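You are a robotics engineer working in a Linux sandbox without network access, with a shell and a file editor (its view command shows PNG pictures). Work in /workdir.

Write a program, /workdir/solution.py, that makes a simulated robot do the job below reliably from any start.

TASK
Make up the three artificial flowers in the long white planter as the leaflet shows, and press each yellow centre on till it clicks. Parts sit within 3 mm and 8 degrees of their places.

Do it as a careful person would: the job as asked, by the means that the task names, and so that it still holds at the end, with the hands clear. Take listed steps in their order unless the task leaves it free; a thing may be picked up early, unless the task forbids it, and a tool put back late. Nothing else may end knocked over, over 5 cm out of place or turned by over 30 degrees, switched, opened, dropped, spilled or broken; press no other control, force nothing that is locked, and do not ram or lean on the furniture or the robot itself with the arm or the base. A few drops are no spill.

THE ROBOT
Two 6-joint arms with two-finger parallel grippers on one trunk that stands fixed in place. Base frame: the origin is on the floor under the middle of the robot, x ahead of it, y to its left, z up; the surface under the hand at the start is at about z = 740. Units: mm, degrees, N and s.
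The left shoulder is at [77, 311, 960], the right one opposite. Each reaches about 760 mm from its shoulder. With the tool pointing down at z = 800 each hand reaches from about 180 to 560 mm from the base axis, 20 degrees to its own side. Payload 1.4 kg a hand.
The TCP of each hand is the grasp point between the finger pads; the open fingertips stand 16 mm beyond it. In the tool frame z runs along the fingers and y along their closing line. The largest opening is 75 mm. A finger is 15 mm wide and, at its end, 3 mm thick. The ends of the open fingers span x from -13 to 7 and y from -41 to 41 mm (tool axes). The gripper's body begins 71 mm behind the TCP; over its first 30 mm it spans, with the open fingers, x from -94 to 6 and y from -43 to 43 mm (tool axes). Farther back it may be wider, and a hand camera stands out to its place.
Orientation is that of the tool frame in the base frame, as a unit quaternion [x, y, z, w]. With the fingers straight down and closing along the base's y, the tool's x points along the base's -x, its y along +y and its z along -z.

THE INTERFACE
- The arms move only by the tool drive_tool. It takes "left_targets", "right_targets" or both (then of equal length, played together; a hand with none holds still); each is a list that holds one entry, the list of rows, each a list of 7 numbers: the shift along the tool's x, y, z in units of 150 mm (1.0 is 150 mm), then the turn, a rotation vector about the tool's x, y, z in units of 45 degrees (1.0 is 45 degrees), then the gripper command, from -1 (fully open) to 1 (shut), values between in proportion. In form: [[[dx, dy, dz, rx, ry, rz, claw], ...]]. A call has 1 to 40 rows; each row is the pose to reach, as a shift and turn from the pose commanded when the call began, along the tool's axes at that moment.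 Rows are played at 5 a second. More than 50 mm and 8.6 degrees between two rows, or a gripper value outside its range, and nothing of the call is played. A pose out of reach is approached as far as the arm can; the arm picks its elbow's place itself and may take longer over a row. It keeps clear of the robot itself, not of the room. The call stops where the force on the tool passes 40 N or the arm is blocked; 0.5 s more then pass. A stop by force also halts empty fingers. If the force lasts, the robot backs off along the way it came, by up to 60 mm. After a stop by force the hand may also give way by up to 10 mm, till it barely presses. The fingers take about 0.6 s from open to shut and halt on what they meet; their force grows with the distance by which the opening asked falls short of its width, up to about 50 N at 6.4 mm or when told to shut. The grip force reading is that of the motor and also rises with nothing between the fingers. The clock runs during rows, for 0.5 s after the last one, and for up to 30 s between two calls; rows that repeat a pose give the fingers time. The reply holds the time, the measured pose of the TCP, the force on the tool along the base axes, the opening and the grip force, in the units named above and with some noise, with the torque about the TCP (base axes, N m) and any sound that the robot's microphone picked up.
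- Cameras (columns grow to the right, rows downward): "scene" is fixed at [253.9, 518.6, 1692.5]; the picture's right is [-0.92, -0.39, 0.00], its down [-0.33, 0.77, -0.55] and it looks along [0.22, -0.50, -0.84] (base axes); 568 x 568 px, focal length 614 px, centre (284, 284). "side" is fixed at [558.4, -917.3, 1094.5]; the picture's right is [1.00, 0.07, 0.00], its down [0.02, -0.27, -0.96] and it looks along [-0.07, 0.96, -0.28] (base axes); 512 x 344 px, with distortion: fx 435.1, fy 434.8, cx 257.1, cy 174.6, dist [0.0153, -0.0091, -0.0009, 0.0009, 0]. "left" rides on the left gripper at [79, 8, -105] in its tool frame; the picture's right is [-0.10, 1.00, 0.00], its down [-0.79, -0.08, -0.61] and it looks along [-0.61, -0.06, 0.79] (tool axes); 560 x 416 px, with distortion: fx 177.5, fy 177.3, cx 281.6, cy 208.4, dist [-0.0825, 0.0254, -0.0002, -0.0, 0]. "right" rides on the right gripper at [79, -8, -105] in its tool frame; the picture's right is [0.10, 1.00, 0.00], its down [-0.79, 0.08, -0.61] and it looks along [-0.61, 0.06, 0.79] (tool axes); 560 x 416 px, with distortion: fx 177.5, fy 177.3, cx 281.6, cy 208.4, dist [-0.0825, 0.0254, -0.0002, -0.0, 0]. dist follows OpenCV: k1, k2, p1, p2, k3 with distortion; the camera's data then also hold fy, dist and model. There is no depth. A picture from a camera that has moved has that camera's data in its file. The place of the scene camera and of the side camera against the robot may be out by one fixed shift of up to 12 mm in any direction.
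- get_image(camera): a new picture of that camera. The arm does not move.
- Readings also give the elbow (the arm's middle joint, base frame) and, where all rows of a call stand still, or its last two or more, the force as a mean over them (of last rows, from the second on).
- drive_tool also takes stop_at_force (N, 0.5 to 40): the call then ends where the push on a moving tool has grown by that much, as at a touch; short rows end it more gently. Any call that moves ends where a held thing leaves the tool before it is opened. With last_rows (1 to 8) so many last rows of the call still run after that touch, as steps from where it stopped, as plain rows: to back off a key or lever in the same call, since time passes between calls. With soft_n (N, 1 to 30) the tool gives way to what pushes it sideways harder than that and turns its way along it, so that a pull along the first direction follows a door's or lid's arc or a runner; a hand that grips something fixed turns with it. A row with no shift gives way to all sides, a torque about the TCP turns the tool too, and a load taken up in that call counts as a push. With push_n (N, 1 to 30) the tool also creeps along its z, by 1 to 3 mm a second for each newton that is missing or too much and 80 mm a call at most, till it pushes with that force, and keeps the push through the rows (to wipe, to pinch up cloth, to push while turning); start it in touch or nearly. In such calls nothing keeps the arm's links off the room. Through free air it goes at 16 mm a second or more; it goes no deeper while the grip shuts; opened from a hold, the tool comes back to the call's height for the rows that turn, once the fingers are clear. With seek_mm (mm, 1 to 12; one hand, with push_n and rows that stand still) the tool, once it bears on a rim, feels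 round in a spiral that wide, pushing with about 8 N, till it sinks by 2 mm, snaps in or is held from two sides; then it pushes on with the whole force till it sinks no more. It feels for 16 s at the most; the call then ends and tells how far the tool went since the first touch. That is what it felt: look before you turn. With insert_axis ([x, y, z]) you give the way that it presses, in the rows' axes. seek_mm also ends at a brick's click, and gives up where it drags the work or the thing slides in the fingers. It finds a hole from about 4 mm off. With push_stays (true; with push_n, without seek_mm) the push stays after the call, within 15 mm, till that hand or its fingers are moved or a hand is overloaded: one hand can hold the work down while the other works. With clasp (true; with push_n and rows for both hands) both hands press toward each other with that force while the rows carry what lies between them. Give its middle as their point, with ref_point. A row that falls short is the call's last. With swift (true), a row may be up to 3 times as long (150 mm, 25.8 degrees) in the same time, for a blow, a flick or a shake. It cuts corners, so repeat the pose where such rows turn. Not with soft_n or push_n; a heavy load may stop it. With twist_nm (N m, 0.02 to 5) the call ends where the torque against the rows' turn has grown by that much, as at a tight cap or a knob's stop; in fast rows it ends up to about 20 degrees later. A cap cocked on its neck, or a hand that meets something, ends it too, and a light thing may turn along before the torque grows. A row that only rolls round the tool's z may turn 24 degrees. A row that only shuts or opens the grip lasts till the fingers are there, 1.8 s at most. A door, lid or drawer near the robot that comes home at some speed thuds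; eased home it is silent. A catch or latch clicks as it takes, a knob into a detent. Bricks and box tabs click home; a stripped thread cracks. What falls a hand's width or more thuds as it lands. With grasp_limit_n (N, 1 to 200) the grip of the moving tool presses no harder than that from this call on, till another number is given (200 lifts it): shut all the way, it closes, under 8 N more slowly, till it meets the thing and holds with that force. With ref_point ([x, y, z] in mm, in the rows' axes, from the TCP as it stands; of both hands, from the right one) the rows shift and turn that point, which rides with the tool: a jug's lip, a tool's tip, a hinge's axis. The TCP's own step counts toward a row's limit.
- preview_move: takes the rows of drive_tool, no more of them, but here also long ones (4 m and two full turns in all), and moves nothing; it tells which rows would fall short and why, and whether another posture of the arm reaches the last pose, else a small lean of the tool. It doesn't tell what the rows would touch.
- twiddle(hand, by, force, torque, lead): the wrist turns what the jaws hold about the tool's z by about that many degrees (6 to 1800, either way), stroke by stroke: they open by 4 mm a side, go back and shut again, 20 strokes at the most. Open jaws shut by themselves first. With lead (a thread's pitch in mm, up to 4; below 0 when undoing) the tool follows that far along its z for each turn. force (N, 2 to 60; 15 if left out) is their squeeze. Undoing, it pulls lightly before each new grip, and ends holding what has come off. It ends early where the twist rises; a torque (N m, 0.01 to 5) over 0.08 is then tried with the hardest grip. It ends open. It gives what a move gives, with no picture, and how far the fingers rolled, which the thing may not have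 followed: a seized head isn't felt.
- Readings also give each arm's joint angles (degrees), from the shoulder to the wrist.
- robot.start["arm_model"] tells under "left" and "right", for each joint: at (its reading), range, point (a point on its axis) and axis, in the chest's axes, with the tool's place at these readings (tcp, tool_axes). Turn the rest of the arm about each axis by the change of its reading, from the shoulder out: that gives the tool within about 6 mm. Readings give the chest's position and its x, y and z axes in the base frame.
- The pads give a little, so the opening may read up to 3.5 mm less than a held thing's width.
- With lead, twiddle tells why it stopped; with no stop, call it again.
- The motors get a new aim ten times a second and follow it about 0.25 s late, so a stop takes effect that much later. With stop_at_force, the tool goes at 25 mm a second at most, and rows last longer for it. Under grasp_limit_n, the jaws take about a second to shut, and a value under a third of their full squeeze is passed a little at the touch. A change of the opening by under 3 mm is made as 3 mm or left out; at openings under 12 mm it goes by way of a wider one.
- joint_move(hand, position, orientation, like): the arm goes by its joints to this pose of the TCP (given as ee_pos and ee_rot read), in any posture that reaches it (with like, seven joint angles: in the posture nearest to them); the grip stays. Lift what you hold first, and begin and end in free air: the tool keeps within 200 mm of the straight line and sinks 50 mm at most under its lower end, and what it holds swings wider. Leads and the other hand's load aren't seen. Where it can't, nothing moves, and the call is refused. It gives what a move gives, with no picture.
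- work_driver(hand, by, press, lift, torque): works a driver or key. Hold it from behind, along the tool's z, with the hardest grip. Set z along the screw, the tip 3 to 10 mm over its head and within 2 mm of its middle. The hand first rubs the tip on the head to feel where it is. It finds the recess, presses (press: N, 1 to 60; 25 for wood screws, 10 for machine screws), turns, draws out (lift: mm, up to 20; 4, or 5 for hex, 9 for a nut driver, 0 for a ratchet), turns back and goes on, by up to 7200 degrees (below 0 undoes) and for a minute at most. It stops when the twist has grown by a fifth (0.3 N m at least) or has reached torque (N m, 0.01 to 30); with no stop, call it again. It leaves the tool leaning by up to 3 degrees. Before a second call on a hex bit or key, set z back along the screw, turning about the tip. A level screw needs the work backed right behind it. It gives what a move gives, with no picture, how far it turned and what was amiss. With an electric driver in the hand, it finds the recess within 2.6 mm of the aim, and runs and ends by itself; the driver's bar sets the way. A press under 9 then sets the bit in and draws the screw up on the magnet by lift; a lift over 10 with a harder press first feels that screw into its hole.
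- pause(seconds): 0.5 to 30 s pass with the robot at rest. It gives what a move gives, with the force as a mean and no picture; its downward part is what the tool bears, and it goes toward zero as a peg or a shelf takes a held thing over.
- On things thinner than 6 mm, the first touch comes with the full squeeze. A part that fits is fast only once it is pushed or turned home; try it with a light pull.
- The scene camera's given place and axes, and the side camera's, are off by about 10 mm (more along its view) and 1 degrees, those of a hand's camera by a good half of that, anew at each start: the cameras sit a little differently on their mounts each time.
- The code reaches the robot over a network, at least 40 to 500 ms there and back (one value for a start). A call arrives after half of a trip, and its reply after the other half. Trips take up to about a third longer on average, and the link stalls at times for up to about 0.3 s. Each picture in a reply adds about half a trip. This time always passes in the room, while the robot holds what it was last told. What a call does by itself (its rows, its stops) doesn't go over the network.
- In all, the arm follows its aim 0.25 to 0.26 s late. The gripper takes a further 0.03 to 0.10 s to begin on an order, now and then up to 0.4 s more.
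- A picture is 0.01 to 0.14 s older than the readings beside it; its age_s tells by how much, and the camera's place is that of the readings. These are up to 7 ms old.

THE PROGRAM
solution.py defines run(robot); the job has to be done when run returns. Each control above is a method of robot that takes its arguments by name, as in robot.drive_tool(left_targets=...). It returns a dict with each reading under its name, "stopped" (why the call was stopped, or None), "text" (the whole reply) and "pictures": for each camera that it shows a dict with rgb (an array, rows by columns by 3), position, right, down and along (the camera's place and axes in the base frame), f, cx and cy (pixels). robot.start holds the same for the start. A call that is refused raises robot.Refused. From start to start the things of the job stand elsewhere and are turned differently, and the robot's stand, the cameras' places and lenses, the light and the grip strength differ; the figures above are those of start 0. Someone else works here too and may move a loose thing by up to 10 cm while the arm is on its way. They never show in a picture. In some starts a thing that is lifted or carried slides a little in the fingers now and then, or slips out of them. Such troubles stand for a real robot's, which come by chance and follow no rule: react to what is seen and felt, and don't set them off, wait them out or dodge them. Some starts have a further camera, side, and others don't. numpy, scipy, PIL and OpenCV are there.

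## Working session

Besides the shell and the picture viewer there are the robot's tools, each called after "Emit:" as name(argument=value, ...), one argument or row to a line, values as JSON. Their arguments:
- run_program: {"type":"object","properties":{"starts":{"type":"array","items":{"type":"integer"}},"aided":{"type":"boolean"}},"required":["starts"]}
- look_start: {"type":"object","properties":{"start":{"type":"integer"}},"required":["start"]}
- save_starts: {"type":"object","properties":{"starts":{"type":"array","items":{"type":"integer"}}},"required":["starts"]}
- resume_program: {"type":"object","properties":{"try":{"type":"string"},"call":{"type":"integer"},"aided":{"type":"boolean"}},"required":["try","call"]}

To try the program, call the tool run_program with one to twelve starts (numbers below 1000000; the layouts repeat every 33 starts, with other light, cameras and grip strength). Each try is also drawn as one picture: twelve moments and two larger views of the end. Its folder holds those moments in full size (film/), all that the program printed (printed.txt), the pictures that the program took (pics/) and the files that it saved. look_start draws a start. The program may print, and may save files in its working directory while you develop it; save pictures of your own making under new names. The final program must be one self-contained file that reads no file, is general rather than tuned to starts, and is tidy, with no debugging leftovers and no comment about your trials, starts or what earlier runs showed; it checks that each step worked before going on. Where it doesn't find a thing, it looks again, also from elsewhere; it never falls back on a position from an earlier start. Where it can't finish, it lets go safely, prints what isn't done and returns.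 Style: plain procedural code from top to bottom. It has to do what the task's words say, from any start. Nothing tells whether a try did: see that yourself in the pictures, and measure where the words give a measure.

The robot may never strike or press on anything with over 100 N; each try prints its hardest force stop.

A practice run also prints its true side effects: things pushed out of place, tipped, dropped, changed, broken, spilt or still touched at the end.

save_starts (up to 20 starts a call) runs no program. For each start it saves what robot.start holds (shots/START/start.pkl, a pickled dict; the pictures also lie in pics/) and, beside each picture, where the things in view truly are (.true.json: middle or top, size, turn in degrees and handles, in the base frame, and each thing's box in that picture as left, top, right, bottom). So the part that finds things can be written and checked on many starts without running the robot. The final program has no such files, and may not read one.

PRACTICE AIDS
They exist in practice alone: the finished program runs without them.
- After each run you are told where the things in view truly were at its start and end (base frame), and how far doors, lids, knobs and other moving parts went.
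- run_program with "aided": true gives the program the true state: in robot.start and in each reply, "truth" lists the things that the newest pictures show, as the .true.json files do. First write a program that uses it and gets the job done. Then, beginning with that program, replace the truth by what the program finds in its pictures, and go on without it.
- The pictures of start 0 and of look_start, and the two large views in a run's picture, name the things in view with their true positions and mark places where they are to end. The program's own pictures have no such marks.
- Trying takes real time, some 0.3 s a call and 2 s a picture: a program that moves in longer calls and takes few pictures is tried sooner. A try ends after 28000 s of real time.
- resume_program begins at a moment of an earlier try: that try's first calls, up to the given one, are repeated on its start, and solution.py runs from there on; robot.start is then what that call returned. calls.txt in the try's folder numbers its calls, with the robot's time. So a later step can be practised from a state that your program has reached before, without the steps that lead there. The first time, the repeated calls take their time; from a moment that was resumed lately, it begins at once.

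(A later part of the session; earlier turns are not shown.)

```bash
cd /workdir && ls && wc -l src/* && cat mk.sh fin.sh ck.sh && cat src/a0_head.py src/a_geom.py src/c0_const.py
```

```text
__pycache__
ck.sh
fin.sh
lib0.py
mk.sh
pics
runs
shots
solution.py
src
src_025
src_030
src_033
src_035
src_old
start0
tmp
    6 src/a0_head.py
  132 src/a_geom.py
   96 src/b_see.py
   55 src/c0_const.py
   63 src/d_move.py
  129 src/e_look.py
  126 src/f_glide.py
  199 src/g_parts.py
  455 src/h_steps.py
   26 src/i_run.py
  115 src/x_dev.py
 1402 total
#!/bin/bash
cd /workdir; cat src/a_geom.py src/c0_const.py src/b_see.py src/d_move.py src/e_look.py src/f_glide.py src/g_parts.py src/h_steps.py src/x_dev.py > solution.py; cat >> solution.py
#!/bin/bash
# the final build
cd /workdir; cat src/a0_head.py src/a_geom.py src/c0_const.py src/b_see.py src/d_move.py src/e_look.py src/f_glide.py src/g_parts.py src/h_steps.py src/i_run.py | grep -v '# DEV$' | cat -s | python -c "
import sys,re
s=sys.stdin.read()
s=re.sub(r'\n+(?=(def |class |# -{10}))','\n\n\n',s)
s=re.sub(r'(# -{10}.*)\n+',r'\1\n\n',s)
open('solution.py','w').write(s)"
python -m py_compile solution.py
#!/bin/bash
# appends a checkpoint of an earlier try to solution.py
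python - "$1" "$2" >> /workdir/solution.py <<'P'
import sys,glob
print("CK =",repr(open(glob.glob(f'/workdir/runs/{sys.argv[1]}*')[0]+f'/ck_{sys.argv[2]}.pkl','rb').read()))
P
"""Makes up the three artificial flowers: stems, leaf collars, large rings, small rings, centres.

One hand carries a part while the other hand's camera watches from the side. The two views tell how far
the part is from its place; small joint moves take that out, and a dip of the shoulder sets it on.
Lengths are in mm and angles in degrees. Flower k is 0 at the robot's right, 1 in the middle, 2 at its left.
"""
import cv2
import numpy as np
from scipy.ndimage import gaussian_filter1d, map_coordinates, minimum_filter1d
from scipy.spatial.transform import Rotation

UP = np.array([0.0, 0.0, 1.0])
DRIVEN = [0, 1, 3, 4, 5, 6]          # the six real joints among the seven readings


# ---------------------------------------------------------------- geometry

def unit(v):
    return v / np.linalg.norm(v, axis=-1, keepdims=True)


def turn(vector):
    """Rotation matrix of a rotation vector in degrees."""
    return cv2.Rodrigues(np.radians(np.asarray(vector, float)))[0]


def turn_of(matrix):
    return np.degrees(Rotation.from_matrix(matrix).as_rotvec())


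def along(yaw):
    return np.array([np.cos(np.radians(yaw)), np.sin(np.radians(yaw)), 0.0])


def bearing(v):
    return np.degrees(np.arctan2(v[1], v[0]))


def wrap(angle, period=360.0):
    return (angle + period / 2) % period - period / 2


def attitude(heading, pitch):
    """Tool axes with level jaws, the fingers raised by pitch from straight down."""
    return turn([0, 0, heading]) @ turn([0, -pitch, 0]) @ np.diag([-1.0, 1.0, -1.0])


def placed(pose, points):
    """Points of a thing that stands at pose (x, y, yaw), in the base frame."""
    return np.asarray(points, float) @ turn([0, 0, pose[2]]).T + [pose[0], pose[1], 0.0]


def forward(arm, q):
    """Tool position, tool axes, and the Jacobians (per degree) of position and turn."""
    model = arm["model"]
    rot, shift, points, axes = np.eye(3), arm["chest"].copy(), [], []
    for angle, i in zip(q, DRIVEN):
        axis, point = unit(np.array(model["axis"][i])), np.array(model["point"][i])
        points.append(rot @ point + shift)
        axes.append(rot @ axis)
        step = turn(axis * (angle - model["at"][i]))
        shift = shift + rot @ (point - step @ point)
        rot = rot @ step
    tcp = rot @ model["tcp"] + shift
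    axes = np.array(axes)
    return tcp, rot @ arm["tool_axes"], np.radians(np.cross(axes, tcp - np.array(points))).T, axes.T


def inverse(arm, tcp, axes, q):
    """Joint angles near q for a tool pose, and by how much they miss it."""
    q = np.array(q, float)
    for _ in range(60):
        at, rot, jp, jr = forward(arm, q)
        miss = np.r_[tcp - at, 3.0 * turn_of(axes @ rot.T)]
        if np.linalg.norm(miss) < 0.003:
            break
        jac = np.vstack([jp, 3.0 * jr])
        step = np.linalg.solve(jac.T @ jac + 0.005 * np.eye(6), jac.T @ miss)
        q = np.clip(q + step * min(1.0, 12.0 / np.abs(step).max()), *arm["limits"].T)
    return q, np.linalg.norm(miss)


# ---------------------------------------------------------------- pictures

def make_view(picture):
    rgb = picture["rgb"].astype(np.float32)
    fy = picture.get("fy", picture["f"])
    return {"rgb": rgb, "soft": cv2.GaussianBlur(rgb, (0, 0), 0.8),
            "f": np.array([picture["f"], fy]), "c": np.array([picture["cx"], picture["cy"]]),
            "dist": np.array(picture.get("dist", np.zeros(5)), float),
            "at": np.array(picture["position"], float),
            "axes": np.array([picture["right"], picture["down"], picture["along"]], float).T}


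def project(view, points):
    """Pixels of base-frame points; points behind or far beside the camera land outside."""
    local = (np.asarray(points, float) - view["at"]) @ view["axes"]
    depth = np.maximum(local[..., 2], 1.0)
    x, y = local[..., 0] / depth, local[..., 1] / depth
    k1, k2, p1, p2, k3 = view["dist"]
    r2 = np.minimum(x * x + y * y, 9.0)
    gain = 1 + r2 * (k1 + r2 * (k2 + r2 * k3))
    u = x * gain + 2 * p1 * x * y + p2 * (r2 + 2 * x * x)
    v = y * gain + 2 * p2 * x * y + p1 * (r2 + 2 * y * y)
    pixels = np.stack([u, v], -1) * view["f"] + view["c"]
    return np.where(local[..., 2:] > 1.0, pixels, -1e4)


def rays(view, pixels):
    """Unit directions, in the base frame, through pixels."""
    (fx, fy), (cx, cy) = view["f"], view["c"]
    matrix = np.array([[fx, 0, cx], [0, fy, cy], [0, 0, 1.0]])
    flat = cv2.undistortPointsIter(np.asarray(pixels, float).reshape(-1, 1, 2), matrix, view["dist"],
                                   None, None, (cv2.TERM_CRITERIA_COUNT, 25, 0))[:, 0]
    out = unit(np.c_[flat, np.ones(len(flat))] @ view["axes"].T)
    return out.reshape(np.shape(pixels)[:-1] + (3,))


def on_level(view, pixels, z):
    way = rays(view, pixels)
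    return view["at"] + way * ((z - view["at"][2]) / way[..., 2:])


def in_picture(view, pixels, margin=3):
    height, width = view["rgb"].shape[:2]
    return ((pixels >= margin) & (pixels <= [width - 1 - margin, height - 1 - margin])).all(-1)


def sample(image, pixels):
    where = [pixels[..., 1], pixels[..., 0]]
    if image.ndim == 2:
        return map_coordinates(image, where, order=1, mode="nearest")
    return np.stack([map_coordinates(image[..., k], where, order=1, mode="nearest")
                     for k in range(image.shape[2])], -1)


def ramp(x, low, high):
    return np.clip((x - low) / (high - low), 0.0, 1.0)


# ---------------------------------------------------------------- the things and the robot

TABLE_Z, RIM_Z, FOAM_Z, CRUISE_Z = 740.0, 801.0, 797.0, 975.0
FOOT_Z = 744.0                                        # the foot of a stem that stands in its board
THINGS = {
    "planter": {"half": [98.0, 28.6], "rim": [102.2, 32.15], "top": FOAM_Z, "colour": "green",
                "yaw": -90, "side": (-350, 300), "shows": 0.42},
    "stem board": {"half": [100.0, 105.0], "top": 762.0, "colour": "wood", "yaw": 0, "side": (0, 650), "shows": 0.42},
    "ring board": {"half": [85.0, 105.0], "top": 748.0, "colour": "wood", "yaw": 0, "side": (-650, -30), "shows": 0.3},
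}
SPACING = 70.0                                        # between the holes of the planter and the pegs of a board
SUNK = [43.5, 23.5, 43.5]                             # depths of the planter's holes, from right to left
LEAVES = [90.0, 35.0, 90.0]                           # the leaflet's angles between leaves and planter
BEAD, NECK, STEM = 78.0, 125.0, 151.0                 # heights on a stem: its bead, the start of its pin, its tip
BAR, PIN = 7.0, 3.0                                   # thickness of a stem and of its pin
HUB, LIP = 5.7, 1.5                                   # radius of a ring's hub, and how far it stands out below
WIDEST = 56.0                                         # a large ring that is held narrower has rolled in the fingers

# x: the row on the board; ahead: how far the fingertips reach past the part's middle;
# stub: how far the part hangs below them; opening, width and free: the jaws before, while and after they hold it;
# stages: the mark on the stem, the gap above it and the tolerance to align to, the dip past it and its least;
# seat: the heights on the stem and the half width within which the fitted part shows, and its least area there
STALK = {"name": "stem", "board": "stem board", "x": 60.0, "grip": 848.0, "pitch": 55,
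         "opening": 37.5, "width": 5.6, "free": 25, "squeeze": 200, "seat": (90, 150, 12, 100)}
COLLAR = {"name": "leaf collar", "board": "stem board", "x": -10.0, "ahead": 2.0, "stub": 7.5,
          "pitch": 55, "opening": 30, "width": 12.5, "free": 21.5, "squeeze": 25, "seat": (75, 110, 40, 100),
          "stages": [(STEM - 13, 24, 0.8, 2, -6), (NECK, 10, 0.45, 12, 5)], "shape": (13.0, 3.5, "leafy")}
CENTRE = {"name": "centre", "board": "stem board", "x": -78.0, "ahead": 1.5, "stub": 9.5,
          "pitch": 55, "opening": 30, "width": 10.9, "free": 16, "squeeze": 200, "seat": (146, 166, 10, 30),
          "stages": [(STEM, 10, 0.35, 10, 3.5)], "shape": (12.0, 5.0, "golden")}
LARGE = {"name": "large ring", "board": "ring board", "x": 40.0, "ahead": 1.0, "stub": 5.0,
         "pitch": 45, "opening": 66, "width": 55.4, "free": 64.4, "squeeze": 25, "seat": (122, 145, 30, 200),
         "stages": [(STEM, 13, 0.45, 13, 5)], "heading": 127, "pink": -1, "onto": 23.0, "petals": 7}
SMALL = {"name": "small ring", "board": "ring board", "x": -45.0, "ahead": 1.0, "stub": 6.0,
         "pitch": 45, "opening": 52, "width": 37.6, "free": 52, "squeeze": 25, "seat": (145, 168, 20, 50),
         "stages": [(STEM, 13, 0.45, 10, 5)], "heading": 120, "pink": 1, "onto": 10.0, "petals": 6}

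ASIDE = (0, 7, -7)                                    # degrees round the stem, for one look after another
CORNER = np.array([6.0, 0.0, 16.0])                   # the fingertips' lowest corner, in tool axes
BAND = np.array([0.45, 1.7, 1.1, 1.2, 0.9, 0.8])      # degrees by which friction lets a joint trail
SAG = np.array([0.0, 0.3, 0.15, 0.1, 0.0, 0.0])       # degrees by which a joint rests past its command
LEAD = np.array([BAND - SAG, -BAND - SAG])            # degrees by which a command has to lead, up and down
STIFFNESS = np.array([80.0, 80, 80, 10, 10, 10])      # N m a radian
SHOULDER = np.eye(6)[1]

# An arm's state: what its readings miss, where its camera sits and where the things stand.
OFFSET, DRIFT, MOUNT, LEAN = slice(0, 6), slice(6, 12), slice(12, 15), slice(15, 18)
POSE = {"planter": slice(18, 21), "stem board": slice(21, 24), "ring board": slice(24, 27)}
SPREAD = np.r_[0.1, 1.5, 1.5, 3, 2, 3, [0.35] * 6, 7, 5, 8, 0.5, 0.5, 0.5, [25, 25, 8] * 3]


class Unfinished(Exception):
    """The job can't go on."""
```

```bash
cd /workdir && cat src/b_see.py src/d_move.py src/e_look.py src/f_glide.py
```

```text
def balance(view, white):
    """Takes the camera's colour cast out and adds how green, wooden and so on each pixel is."""
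    for key in ("rgb", "soft"):
        view[key] = view[key] * (white.mean() / white).astype(np.float32)
    r, g, b = np.moveaxis(view["soft"], -1, 0)
    warm = (r - b) / (r + 8)
    view["green"] = ramp((g - np.maximum(r, b)) / (g + 8), 0.05, 0.16)
    view["pink"] = ramp((r - g) / (r + 8), 0.3, 0.42) * ramp((b - g) / (r + 8), 0.0, 0.08)
    view["wood"] = (ramp(warm, 0.12, 0.22) * ramp((r - g) / (r + 8), 0.03, 0.1) * ramp(r, 35, 55)
                    * ramp((g - b) / (g + 8), 0.03, 0.1) * ramp((g - b) / (g + 8), 0.62, 0.52))


def golden(colour):
    """How much a colour is like the yellow of the centres."""
    r, g, b = np.moveaxis(colour, -1, 0)
    return ramp((g - b) / (g + 8), 0.35, 0.6) * ramp((r - g) / (r + 8), -0.05, 0.03)


def outline(kind, pose, eye):
    """Points round a thing's coloured face as seen from eye, with their outward directions."""
    thing = THINGS[kind]
    eye = turn([0, 0, -pose[2]]) @ (eye - [pose[0], pose[1], 0.0])
    sides = [(0, 1), (1, 1), (0, -1), (1, -1)]
    reach, level = [], []
    for axis, sign in sides:
        half, z = thing["half"][axis], thing["top"]
        if kind == "planter":
            rim = thing["rim"][axis]
            half = min(half, rim + (rim - sign * eye[axis]) * (RIM_Z - z) / max(eye[2] - RIM_Z, 5.0))
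        elif sign * eye[axis] > half:
            z = TABLE_Z
        reach.append(half)
        level.append(z)
    points, outward = [], []
    for k, (axis, sign) in enumerate(sides):
        low, high = -reach[3 - axis] + 5, reach[1 - axis] - 5
        side = np.zeros((max(int((high - low) / 4), 2), 3))
        side[:, axis], side[:, 2] = sign * reach[k], level[k]
        side[:, 1 - axis] = np.linspace(low, high, len(side))
        points.append(side)
        outward.append(np.tile(sign * np.eye(3)[axis], (len(side), 1)))
    return np.vstack(points), np.vstack(outward)


def peak(values, allowed=True):
    """Index, with its fraction, and height of the highest allowed value in each row."""
    k = np.clip(np.where(allowed, values, -np.inf).argmax(1), 1, values.shape[1] - 2)
    a, b, c = (values[np.arange(len(k)), k + d] for d in (-1, 0, 1))
    return k + np.clip(0.5 * (a - c) / np.minimum(a - 2 * b + c, -1e-6), -1, 1), b


def find_outline(view, kind, pose, reach):
    """Where the outline's points really are in the picture: (points, pixels, normals)."""
    points, outward = outline(kind, pose, view["at"])
    pixels = project(view, placed(pose, points))
    tangent = unit(project(view, placed(pose, points + np.cross(UP, outward))) - pixels + 1e-9)
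    normal = np.c_[tangent[:, 1], -tangent[:, 0]]
    normal *= np.sign(((project(view, placed(pose, points + outward)) - pixels) * normal).sum(1))[:, None]
    steps = np.arange(-reach - 2, reach + 2.01, 0.5)
    line = pixels[:, None] + steps[:, None] * normal[:, None]
    colour = sample(view[THINGS[kind]["colour"]], line)
    blue = sample(view["soft"][..., 2], line)
    inside, outside = slice(0, -8), slice(8, None)
    fits = colour[:, inside] * (1 - colour[:, outside]) * ramp(blue[:, outside] / (blue[:, inside] + 5), 1.1, 1.4)
    rise = blue[:, 5:-3] - blue[:, 3:-5]
    if reach > 4:
        fits *= fits[:, ::-1].cumsum(1)[:, ::-1] < 9
    index, strength = peak(rise * (gaussian_filter1d(fits, 1.5, axis=1) if reach > 3 else fits.max(1)[:, None]))
    found = pixels + (index * 0.5 - reach)[:, None] * normal
    good = (strength > 4) & (fits.max(1) > 0.4) & in_picture(view, found, 5) & (index > 0.5) & (index < 4 * reach - 0.5)
    return points[good], (found - 0.24 * normal)[good], normal[good], int(in_picture(view, pixels, 5).sum())


def search(view, kind):
    """Best match (x, y, yaw) of a thing's coloured face anywhere on the table, and its score."""
    thing, cell = THINGS[kind], 4.0
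    xs, ys = np.arange(250, 860, cell), np.arange(*thing["side"], cell)
    grid = np.stack([*np.meshgrid(xs, ys, indexing="ij"), np.full((len(xs), len(ys)), thing["top"])], -1)
    pixels = project(view, grid)
    seen = in_picture(view, pixels)
    value = (sample(view[thing["colour"]], pixels) * seen).astype(np.float32)
    offsets = np.stack(np.meshgrid(*[np.arange(-44, 45) * cell] * 2, indexing="ij"), -1)
    best = (-1.0, None)
    for yaw in np.arange(-45, 46, 5.0) + thing["yaw"]:
        beyond = (np.abs(offsets @ turn([0, 0, yaw])[:2, :2]) - thing["half"]).max(-1)
        face, band = beyond < 0, (beyond > 4) & (beyond < 28)
        score = cv2.filter2D(value, -1, (face / face.sum() - band / band.sum()).astype(np.float32),
                             borderType=cv2.BORDER_CONSTANT)
        i, j = np.unravel_index(score.argmax(), score.shape)
        if score[i, j] > best[0]:
            best = (score[i, j], np.array([xs[i], ys[j], yaw]))
    return best[1], best[0]


# ---------------------------------------------------------------- moving an arm

def read(arm, reply):
    """Takes an arm's readings from a reply."""
    hand = arm["hand"]
    axes = Rotation.from_quat(reply[hand + "_ee_rot"]).as_matrix()
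    rough = np.array(reply[hand + "_joint angles"], float)[DRIVEN]
    arm["q"] = inverse(arm, np.array(reply[hand + "_ee_pos"], float), axes, rough)[0]
    arm["width"] = reply[hand + "_width"]
    arm["force"] = np.array(reply[hand + "_ft_force"], float)


def make_arm(robot, hand):
    model = robot.start["arm_model"][hand]
    arm = {"robot": robot, "hand": hand, "model": model, "side": 1 if hand == "left" else -1,
           "chest": np.array(robot.start["chest position"], float),
           "tool_axes": Rotation.from_matrix(np.array(model["tool_axes"]).T).as_matrix(),
           "limits": np.array([model["range"][i] for i in DRIVEN], float), "claw": -1.0,
           "lead": LEAD.copy(), "kick": np.zeros((2, 6))}
    read(arm, robot.start)
    arm["command"] = arm["q"].copy()
    view, (tcp, axes) = make_view(robot.start["pictures"][hand]), forward(arm, arm["q"])[:2]
    arm["eye"] = (view["at"] - tcp) @ axes
    arm["eye_axes"] = Rotation.from_matrix(axes.T @ view["axes"]).as_matrix()
    arm["state"], arm["cov"], arm["found"] = np.zeros(len(SPREAD)), np.diag(SPREAD ** 2), set()
    return arm


def play(arm, commands, **options):
    """Sends joint commands as rows; steps that are too long for one row are split."""
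    poses = [forward(arm, arm["command"])[:2]]
    steps, stride = [arm["command"]], 3 if options.get("swift") else 1
    for command in commands:
        at, axes = forward(arm, command)[:2]
        length = max(np.linalg.norm(at - poses[-1][0]) / 46, np.linalg.norm(turn_of(axes @ poses[-1][1].T)) / 8)
        count = int(length / stride) + 1
        for q in np.linspace(steps[-1], command, count + 1)[1:]:
            steps.append(q)
            poses.append(forward(arm, q)[:2])
    for first in range(0, len(steps) - 1, 40):
        origin, frame = poses[first]
        rows = [[*map(float, (at - origin) @ frame / 150), *map(float, turn_of(frame.T @ axes) / 45), arm["claw"]]
                for at, axes in poses[first + 1:first + 41]]
        reply = arm["robot"].drive_tool(**{arm["hand"] + "_targets": [rows]}, **options)
        read(arm, reply)
        arm["command"] = steps[first + len(rows)]
        if reply["stopped"]:
            anchor(arm, arm["q"] - SAG)
            break
    return reply


def anchor(arm, q):
    """Sets the command anew, in absolute terms."""
    at, axes = forward(arm, q)[:2]
    reply = arm["robot"].joint_move(hand=arm["hand"], position=at.tolist(),
                                    orientation=Rotation.from_matrix(axes).as_quat().tolist(),
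                                    like=np.insert(q, 2, 0.0).tolist())
    read(arm, reply)
    arm["command"] = np.array(q, float)
    return reply


# ---------------------------------------------------------------- knowing where things are

def tool_of(arm, q=None, state=None):
    """True position and axes of the tool at joint readings q."""
    q, state = arm["q"] if q is None else q, arm["state"] if state is None else state
    return forward(arm, q + state[OFFSET] + state[DRIFT])[:2]


def aimed(arm, view, state=None):
    """The view with the camera where the arm's state puts it."""
    state = arm["state"] if state is None else state
    tcp, axes = tool_of(arm, view["q"], state)
    return dict(view, tcp=tcp, tool=axes, at=tcp + axes @ (arm["eye"] + state[MOUNT]),
                axes=axes @ turn(state[LEAN]) @ arm["eye_axes"])


def photo(arm):
    view = make_view(arm["robot"].get_image(camera=arm["hand"])["pictures"][arm["hand"]])
    axes = view["axes"] @ arm["eye_axes"].T
    view["q"] = inverse(arm, view["at"] - axes @ arm["eye"], axes, arm["q"])[0]
    if "white" in arm:
        balance(view, arm["white"])
    return aimed(arm, view)


def improve(prior, cov, state, misses, noise, outlier):
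    """A few robust Gauss-Newton steps on an arm's state; returns it with its covariance."""
    known = np.linalg.inv(cov)
    for _ in range(3):
        miss = misses(state)
        jac = np.array([(misses(state + step) - miss) / 0.01 for step in 0.01 * np.eye(len(state))]).T
        weight = 1 / (1 + (miss / outlier) ** 2) / noise ** 2
        normal = known + jac.T @ (jac * weight[:, None])
        state = state - np.linalg.solve(normal, known @ (state - prior) + jac.T @ (weight * miss))
    return state, np.linalg.inv(normal)


def loosen(cov, part, spread):
    """The covariance with one part of the state taken as unknown again."""
    cov = cov.copy()
    cov[part, :], cov[:, part] = 0.0, 0.0
    cov[part, part] = np.diag(np.square(spread))
    return cov


def fit_outline(arm, view, kind, prior, cov, reaches):
    """The arm's state fitted to a thing's outline, and the share of that outline that agrees."""
    state = prior
    for reach in reaches:
        points, found, normal, total = find_outline(aimed(arm, view, state), kind, state[POSE[kind]], reach)
        if len(points) < 25:
            return prior, cov, 0.0

        def misses(x):
            return ((project(aimed(arm, view, x), placed(x[POSE[kind]], points)) - found) * normal).sum(1)

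        state, fitted = improve(prior, cov, state, misses, *[max(reach / 3, 0.7)] * 2)
    return state, fitted, (np.abs(misses(state)) < 0.9).sum() / total


def locate(arm, view, kind):
    """Finds a thing in a view, near its last place or else anywhere; tells whether it did."""
    prior, cov = arm["state"].copy(), loosen(arm["cov"], DRIFT, SPREAD[DRIFT])
    prior[DRIFT], part, share = 0.0, POSE[kind], 0.0
    if kind in arm["found"]:
        cov[part, part] += np.diag([4.0, 4.0, 1.0]) ** 2
        state, fitted, share = fit_outline(arm, view, kind, prior, cov, (12, 7, 4, 2))
    if share < 0.6:
        prior[part], score = search(aimed(arm, view, prior), kind)
        cov = loosen(cov, part, SPREAD[part])
        prior[part] = fit_outline(arm, view, kind, prior, cov, (24, 16, 12))[0][part]
        prior[part.stop - 1] = THINGS[kind]["yaw"] + wrap(prior[part.stop - 1] - THINGS[kind]["yaw"], 90)
        again = fit_outline(arm, view, kind, prior, cov, (20, 12, 7, 4, 2))
        if score > 0.25 and again[2] > share + 0.05:
            state, fitted, share = again
    if share < THINGS[kind]["shows"]:
        return False
    arm["state"], arm["cov"] = state, fitted
    arm["found"].add(kind)
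    arm["share"] = share  # DEV
    return True


def find_fingertips(view):
    """Pixels of the two fingertips, which have to stand out against the bare table."""
    soft = view["soft"]
    grey = soft.mean(2)
    cx, cy = np.round(view["c"]).astype(int)
    body = np.median(grey[-50:-5, cx - 15:cx + 15])
    bright = np.percentile(grey[cy - 90:cy, cx - 90:cx + 90], 80)
    dark = (grey < body + 0.3 * (bright - body)) & (soft.max(2) - soft.min(2) < 0.3 * grey + 3)
    dark[:cy - 60], dark[:, :cx - 110], dark[:, cx + 110:] = False, False, False
    labels = cv2.connectedComponents(cv2.morphologyEx(dark.astype(np.uint8), cv2.MORPH_OPEN, np.ones((3, 3))))[1]
    hand = labels == np.bincount(labels[-50:-5, cx - 15:cx + 15].ravel(), minlength=2)[1:].argmax() + 1
    ys, xs = np.nonzero(hand)
    tips = []
    for side in (xs < cx, xs >= cx):
        if not side.any():
            return None
        y = ys[side].min()
        x = int(xs[side][ys[side] <= y + 1].mean())
        rows, columns = np.arange(y + 2, y + 12), np.arange(x - 14, x + 15)
        patch = grey[rows][:, columns]
        weight = ramp(patch, np.percentile(patch, 75) * 0.8, np.percentile(patch, 75) * 0.55)
        middle = np.polyfit(rows, (weight * columns).sum(1) / (weight.sum(1) + 1e-6), 1)
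        down = np.arange(y + 4, y - 7, -0.25)
        profile = sample(grey, np.c_[np.polyval(middle, down), down])
        half = (profile[0] + np.median(profile[-8:])) / 2
        k = max(np.argmax(profile > half), 1)
        row = np.interp(half, profile[k - 1:k + 1], down[k - 1:k + 1])
        tips.append([np.polyval(middle, row), row])
    return np.array(tips)


def fit_mount(arm, view, found):
    """Tells the camera's true place on the hand from the pixels of the open fingertips."""
    tips = np.array([[5.0, side * (arm["width"] + 3.5) / 2, 16.0] for side in (-1, 1)])

    def misses(x):
        seen = aimed(arm, view, x)
        return (project(seen, seen["tcp"] + tips @ seen["tool"].T) - found).ravel()

    state, cov = improve(arm["state"], arm["cov"], arm["state"], misses, 0.5, np.inf)
    if np.abs(misses(state)).max() > 1.5 or np.abs(state[MOUNT]).max() > 30:
        return False
    arm["state"], arm["cov"] = state, cov
    return True


# ---------------------------------------------------------------- moving against the joints' friction

def solve(arm, tcp, axes, q):
    """The joint readings at which the tool truly has a pose, and by how much they miss it."""
    offset = arm["state"][OFFSET] + arm["state"][DRIFT]
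    q, miss = inverse(arm, np.asarray(tcp, float), axes, q + offset)
    return q - offset, miss


def led(arm, q, way):
    """The command that brings joints to q when they move up (way 1), down (-1) or rest (0)."""
    up, down = arm["lead"]
    return q + (up + down) / 2 + way * (up - down) / 2


def follow(arm, path, free=True, **options):
    """Takes the joints through a list of readings and lets them rest; in free air it learns their friction."""
    steps = np.diff([arm["q"], *path], axis=0)
    way = np.clip(steps / 0.02, -1, 1) * (np.abs(steps).sum(0) > 0.15)
    commands = list(led(arm, path, way))
    reply = play(arm, commands + [commands[-1]] * 2 + [led(arm, path[-1], 0)], **options)
    if free and not reply["stopped"]:
        for side, sign in enumerate((1, -1)):
            sure = (way[-3:] * sign > 0.99).all(0) & (steps[-6:].sum(0) * sign > 1.0)
            arm["lead"][side] += 0.3 * sure * np.clip(path[-1] - arm["q"], -0.6, 0.6)
        arm["lead"] = np.clip(arm["lead"], LEAD - 0.6, LEAD + 0.6)
    return reply


def line(arm, poses, speed):
    """Joint readings, a row apart, along straight lines through poses (tcp, axes)."""
    (at, now), path = tool_of(arm), [arm["q"]]
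    for k, (tcp, axes) in enumerate(poses):
        twist = turn_of(axes @ now.T)
        count = int(np.ceil(max(np.linalg.norm(tcp - at), 4 * np.linalg.norm(twist), 0.1) / (speed * 0.2)))
        shares = np.arange(1, count + 1) / count
        if k == len(poses) - 1 and speed > 60:
            shares = np.r_[shares[:-1], 1 - 0.45 / count, 1 - 0.12 / count, 1]
        for share in shares:
            path.append(solve(arm, at + share * (tcp - at), turn(share * twist) @ now, path[-1])[0])
        at, now = np.asarray(tcp, float), axes
    return np.array(path[1:])


def glide(arm, *poses, speed=160.0, **options):
    return follow(arm, line(arm, poses, speed), **options)


def claw_for(opening):
    return float(1 - opening / 37.5)


def set_claw(arm, opening, **options):
    arm["claw"] = claw_for(opening)
    return play(arm, [arm["command"]] * 2, **options)


def radial(arm, point):
    """The heading at which the wrist stays straight."""
    return bearing(np.asarray(point)[:2] - arm["model"]["point"][0][:2])


def levers(arm, point):
    """How far a point that rides with the tool goes for a degree of each joint."""
    tcp, _, shifts, turns = forward(arm, arm["q"] + arm["state"][OFFSET] + arm["state"][DRIFT])
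    return shifts + np.radians(np.cross(turns.T, point - tcp)).T


def nudge(arm, step):
    """Moves joints by a fraction of a degree with one short pulse, which gets past their friction."""
    pulse = BAND + np.where(step > 0, *arm["kick"]) + 0.72 * np.sqrt(np.abs(step)) + 1.05 * np.abs(step)
    return play(arm, [led(arm, arm["q"], 0) + np.sign(step) * pulse, led(arm, arm["q"] + step, 0)])


def shoulder_at(arm, angle, way):
    return np.where(SHOULDER, led(arm, angle, way), arm["command"])


def dip(arm, depth, speed=15.0):
    """Lowers the tool by the shoulder alone, so that the other joints stay as they are."""
    lever, way = -levers(arm, corner(arm))[2, 1], np.sign(depth)
    angles = np.linspace(0, depth / lever, int(abs(depth) / speed / 0.2) + 2) + arm["q"][1]
    play(arm, [shoulder_at(arm, angle, way) for angle in (*angles, angles[-1])])
    short = (angles[-1] - arm["q"][1]) * way * lever
    if short > 2.5:
        play(arm, [shoulder_at(arm, angles[-1] + way * min(short, 7) / lever * share, way) for share in (0.5, 1, 1)])
    play(arm, [shoulder_at(arm, arm["q"][1], 0)])


def corner(arm):
    tcp, axes = tool_of(arm)
    return tcp + axes @ CORNER


def tips_at(point, heading, pitch):
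    """The tool pose that has the fingertips' lowest corner at point."""
    axes = attitude(heading, pitch)
    return point - axes @ CORNER, axes


def eye_at(arm, point, heading, pitch):
    """The tool pose that has the hand's camera at point."""
    axes = attitude(heading, pitch)
    return point - axes @ (arm["eye"] + arm["state"][MOUNT]), axes


def lift(arm, height, speed=50.0):
    """Moves the tool straight up, or down, while it may be touching something."""
    tcp, axes = tool_of(arm)
    return glide(arm, (tcp + height * UP, axes), speed=speed, free=False)


def travel(arm, pose):
    """Goes to a pose, over the tops of the flowers unless it is close by."""
    here = tool_of(arm)
    if np.linalg.norm((pose[0] - here[0])[:2]) < 40:
        return glide(arm, pose)
    high = [(np.r_[tcp[:2], CRUISE_Z], axes) for tcp, axes in (here, pose) if tcp[2] < CRUISE_Z - 5]
    return glide(arm, *high, pose)


def push(arm, force):
    """The command that makes the fingertips press straight down with that force where they are."""
    return led(arm, arm["q"], 0) - np.degrees(np.degrees(levers(arm, corner(arm))[2]) / 1000 * force / STIFFNESS)
```

```bash
cd /workdir && cat src/g_parts.py
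```

```text
# ---------------------------------------------------------------- seeing the parts

def sideways(view, point, axis=UP):
    """The direction square to an axis and to the line of sight; it points to the viewer's right."""
    return unit(np.cross(point - view["at"], axis))


def strip(view, foot, top, across, pitch=1.0):
    """The picture along a line from foot to top at these offsets across it, and where it is inside."""
    line = foot + np.arange(0, np.linalg.norm(top - foot) + 0.01, pitch)[:, None] * unit(top - foot)
    pixels = project(view, line[:, None] + across[:, None] * sideways(view, foot, top - foot))
    return sample(view["soft"], pixels), in_picture(view, pixels)


def leafy(colour):
    """How much a colour is like the dark green of stems and collars."""
    r, g, b = np.moveaxis(colour, -1, 0)
    return np.maximum(ramp((g - b) / (g + 8), 0.08, 0.25) * ramp(g - r, 0, 5), ramp(g, 45, 25))


def find_stem(view, foot, up, spans, reach):
    """Foot and top of the stem near a line, told from these spans of its length, and how much shows."""
    step, top = 0.25, foot + STEM * up
    across = np.arange(-reach - 7, reach + 7.01, step)
    colour, seen = strip(view, foot, top, across)
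    rows = np.concatenate([np.arange(*span) for span in spans])
    colour, seen, half = colour[rows], seen[rows], np.where(rows > NECK, PIN, BAR)[:, None] / 2
    edge = np.linalg.norm(np.gradient(np.sqrt(colour + 4), step, axis=1), axis=2) * seen
    index, spread = np.arange(len(rows))[:, None], np.maximum(half, 1.7)

    def at(values, offsets):
        return map_coordinates(values, np.broadcast_arrays(index, (offsets - across[0]) / step), order=1)

    bar = np.sqrt(at(edge, across - spread) * at(edge, across + spread))
    bar = np.tanh(bar / 0.8) * leafy(colour) * np.exp(-edge / (bar + 0.1))
    terms = np.c_[(rows - rows.mean()) / 60, np.ones(len(rows))]
    slopes, middles = np.arange(-9, 9.1, 0.3), across[np.abs(across) <= reach]
    sums = np.array([at(bar, middles + terms[:, :1] * slope).sum(0) for slope in slopes]) / max(seen.mean(1).sum(), 30)
    i, j = np.unravel_index(sums.argmax(), sums.shape)
    fit = np.array([slopes[i], middles[j]])
    for window in (1.5, 1.0):
        sides, heights = [], []
        for sign in (-1, 1):
            near = np.abs(across - (terms @ fit)[:, None] - sign * spread) < window
            summit, height = peak(edge, near)
            sides.append(across[0] + summit * step)
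            heights.append(height)
        middle = np.mean(sides, 0)
        weight = np.tanh(np.min(heights, 0)) * ramp(np.abs(sides[1] - sides[0] - 2 * spread[:, 0]), 1.6, 0.8)
        for scale in (0.6, 0.3, 0.3):
            miss = middle - terms @ fit
            trust = weight / (1 + (miss / scale) ** 2)
            fit = fit + np.linalg.solve(terms.T @ (terms * trust[:, None]) + 0.02 * np.eye(2), terms.T @ (trust * miss))
    ends = np.polyval(fit, (np.array([0, STEM]) - rows.mean()) / 60)
    return np.array([foot, top]) + ends[:, None] * sideways(view, foot, up), sums.max()


def find_neck(view, stem, covered):
    """By how much the thick part of a stem ends higher than expected, and how clearly it shows."""
    up, step = unit(stem[1] - stem[0]), 0.25
    colour = strip(view, stem[0] + (NECK - 22) * up, stem[0] + (NECK + 12) * up, np.arange(-2.5, 2.6), step)[0]
    level = np.sqrt(colour + 4)
    unlike = np.linalg.norm(level - np.median(level[:48], 0), axis=2).mean(1)
    smooth = gaussian_filter1d(unlike, 1 / step)
    if covered:
        least = minimum_filter1d(smooth, 15, origin=-7, mode="nearest")
        return np.argmax(least > 2) * step - 22, least.max() - 2
    least = np.minimum.accumulate(smooth[::-1])[::-1]
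    rise = gaussian_filter1d(unlike, 0.8 / step, order=1) / step
    index, strength = peak((rise * np.exp(-np.roll(least, 12) / 2))[None], np.arange(len(rise)) > 48)
    return index[0] * step - 22, strength[0]


def find_stub(view, point, slack, width, tall, hue):
    """Middle of an upright cylinder's lower end, at most slack beside point, and how well it matches."""
    step, reach = 0.25, 18
    across = np.arange(-reach, reach + 0.01, step)
    colour = strip(view, point - reach * UP, point + reach * UP, across, step)[0]
    level = np.sqrt(colour + 4)
    slope = abs(point[2] - view["at"][2]) / np.linalg.norm((point - view["at"])[:2])
    x, z = np.meshgrid(*[np.arange(-36, 37) * step] * 2)
    end = z + slope * np.sqrt(np.maximum(width ** 2 / 4 - x * x, 0))
    inside = (np.abs(x) < width / 2 - 1) & (end > 1) & (z < tall)

    def mean(values, mask):
        return cv2.filter2D(values.astype(np.float32), -1, (mask / mask.sum()).astype(np.float32))

    rise, slant = np.gradient(level, step, axis=(0, 1))
    walls = [np.linalg.norm(mean(slant, (np.abs(x - sign * width / 2) < 0.3) & (z > 0.9) & (z < tall)), axis=2)
             for sign in (-1, 1)]
    floor = np.linalg.norm(mean(rise, (np.abs(end) < 0.3) & (np.abs(x) > 2.4) & (np.abs(x) < width / 2 - 1)), axis=2)
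    score = np.cbrt(walls[0] * walls[1] * floor) * mean((leafy if hue == "leafy" else golden)(colour), inside) ** 2
    score[:24], score[-24:], score[:, np.abs(across) > slack] = 0, 0, 0
    i, j = np.unravel_index(score.argmax(), score.shape)
    near = np.abs(np.arange(len(across)) - j) < 5
    column = np.mean([peak(wall[i][None], near)[0][0] for wall in walls])
    return point + (column * step - reach) * sideways(view, point) + (i * step - reach) * UP, score[i, j]


def underside(slope, step):
    """Radius, bearing and height of the points of a ring that show round its bore from below."""
    x, z, y = np.meshgrid(*[np.arange(-14, 14.01, step)] * 2, np.arange(-20, 20, 0.2))
    radius = np.hypot(x, y)
    solid = z + slope * y > (radius > HUB) * (LIP + 1.1 * (radius - HUB))
    first = solid.argmax(2)[..., None]
    radius, y, z = (np.take_along_axis(values, first, 2)[..., 0] for values in (radius, y, z))
    return np.where(solid.any(2), radius, 99), np.degrees(np.arctan2(y, x[..., 0])), z + slope * y


def find_bore(view, point, petals):
    """Middle of a ring's bore seen from below near point, and how well it matches."""
    def blurred(image, width, height=None):
        return cv2.GaussianBlur(image.astype(np.float32), (0, 0), sigmaX=width / step, sigmaY=(height or width) / step)

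    def dark_marks(image):
        marks = cv2.morphologyEx(image, cv2.MORPH_BLACKHAT, cv2.getStructuringElement(cv2.MORPH_ELLIPSE, (13, 13)))
        return marks - blurred(marks, 1.1)

    step, reach, period = 0.4, 30.0, 360 / petals
    span = np.arange(-reach, reach + 0.01, step)
    colour = strip(view, point - reach * UP, point + reach * UP, span, step)[0].astype(np.float32)
    marks = dark_marks(np.sqrt(colour.mean(2)))
    radius, angle, height = underside((point[2] - view["at"][2]) / np.linalg.norm((point - view["at"])[:2]), step)
    scores = []
    for petal in np.arange(6) * period / 6:
        cleft = period / 2 - np.abs(wrap(angle - petal, period)) < 0.18 * period * ramp(radius, 10, HUB)
        shade = np.where(radius > 16, 0.35, np.where(height < 0.15, radius < 2.4, 0.3 + 0.7 * (cleft | (height < LIP))))
        scores.append(cv2.matchTemplate(marks, dark_marks(blurred(1 - shade, 0.9)), cv2.TM_CCOEFF_NORMED,
                                        mask=(radius < 12).astype(np.float32)))
    scores = np.nan_to_num(scores, posinf=0.0).max(0)
    i, j = np.add(np.unravel_index(scores.argmax(), scores.shape), len(radius) // 2)
    dark, index = -blurred(np.sqrt(colour[..., 1]), 0.8, 0.3), np.arange(len(span))
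    row = peak(dark[None, :, j], np.abs(index - i) < 3)[0][0]
    column = peak(dark[None, round(row)], np.abs(index - j) < 4)[0][0]
    return point + (column * step - reach) * sideways(view, point) + (row * step - reach) * UP, scores.max()


def find_petals(view, bore, petals):
    """The bearing of a ring's petals, told from the clefts between them on the near side of its bore."""
    angles = np.radians(bearing(view["at"] - bore) + np.linspace(-360, 360, 61) / petals)
    radius, angle = np.meshgrid(np.arange(7, 10, 0.3), angles, indexing="ij")
    points = bore + np.stack([radius * np.cos(angle), radius * np.sin(angle), LIP + (radius - HUB) / 2], -1)
    grey = np.log(sample(view["rgb"].mean(2), project(view, points)) + 4)
    return np.degrees(np.angle((grey * np.hanning(61) * np.exp(1j * petals * angle)).mean())) / petals


def find_hole(view, hole):
    """Middle of the dark hole near a point on the foam, or None."""
    span = np.arange(-9, 9.1, 0.4)
    grid = hole + np.stack([*np.meshgrid(span, span), np.zeros((len(span),) * 2)], -1)
    pixels = project(view, grid)
    green, seen = sample(view["soft"][..., 1], pixels), in_picture(view, pixels, 0)
    foam, darkest = np.percentile(green, 65), green.min()
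    weight = ramp(green, darkest + 0.35 * (foam - darkest) + 0.01, darkest + 0.1 * (foam - darkest)) * seen
    if darkest > 0.6 * foam or weight.sum() < 25:
        return None
    return (grid * weight[..., None]).sum((0, 1)) / weight.sum()


def cross(views, points):
    """Where on the plan two views' lines of sight through these points cross."""
    ways = np.array([sideways(view, point) for view, point in zip(views, points)])
    return np.linalg.solve(ways[:, :2], (ways * points).sum(1))


def height_at(view, point, place):
    """Height at which the line of sight through point passes a place on the plan."""
    way = point - view["at"]
    return view["at"][2] + way[2] * np.linalg.norm(place - view["at"][:2]) / np.linalg.norm(way[:2])


def on_line(line, z):
    return line[0] + (line[1] - line[0]) * (z - line[0][2]) / (line[1][2] - line[0][2])


def carried(view, pose, into):
    """A view from a frame in which the planter stands at pose, in the frame where it stands at into."""
    spin = turn([0, 0, into[2] - pose[2]])
    return dict(view, at=spin @ (view["at"] - [*pose[:2], 0]) + [*into[:2], 0], axes=spin @ view["axes"])


def plumb(views, bars, z):
    """Where, at height z, the line runs that two views see as these bars."""
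    normals = np.array([unit(np.cross(bar[0] - view["at"], bar[1] - view["at"])) for view, bar in zip(views, bars)])
    offsets = np.array([normal @ view["at"] for normal, view in zip(normals, views)])
    return np.r_[np.linalg.solve(normals[:, :2], offsets - normals[:, 2] * z), z]


def find_bead(view, foot, top):
    """Height of the bead on the stem that runs from foot to top."""
    across = np.array([-8.0, -4.7, 4.7, 8.0])
    colour, seen = strip(view, foot, top, across)
    level = np.sqrt(colour + 4)
    step = np.minimum(*(np.linalg.norm(level[:, k] - level[:, k + 1], axis=1) for k in (0, 2))) * seen.all(1)
    dark = -level[:, 1:3, 1].mean(1)
    bump = gaussian_filter1d(dark, 1.5) - gaussian_filter1d(dark, 6.0)
    return foot[2] + unit(top - foot)[2] * peak((bump * np.tanh(step / 2))[None])[0][0]
```

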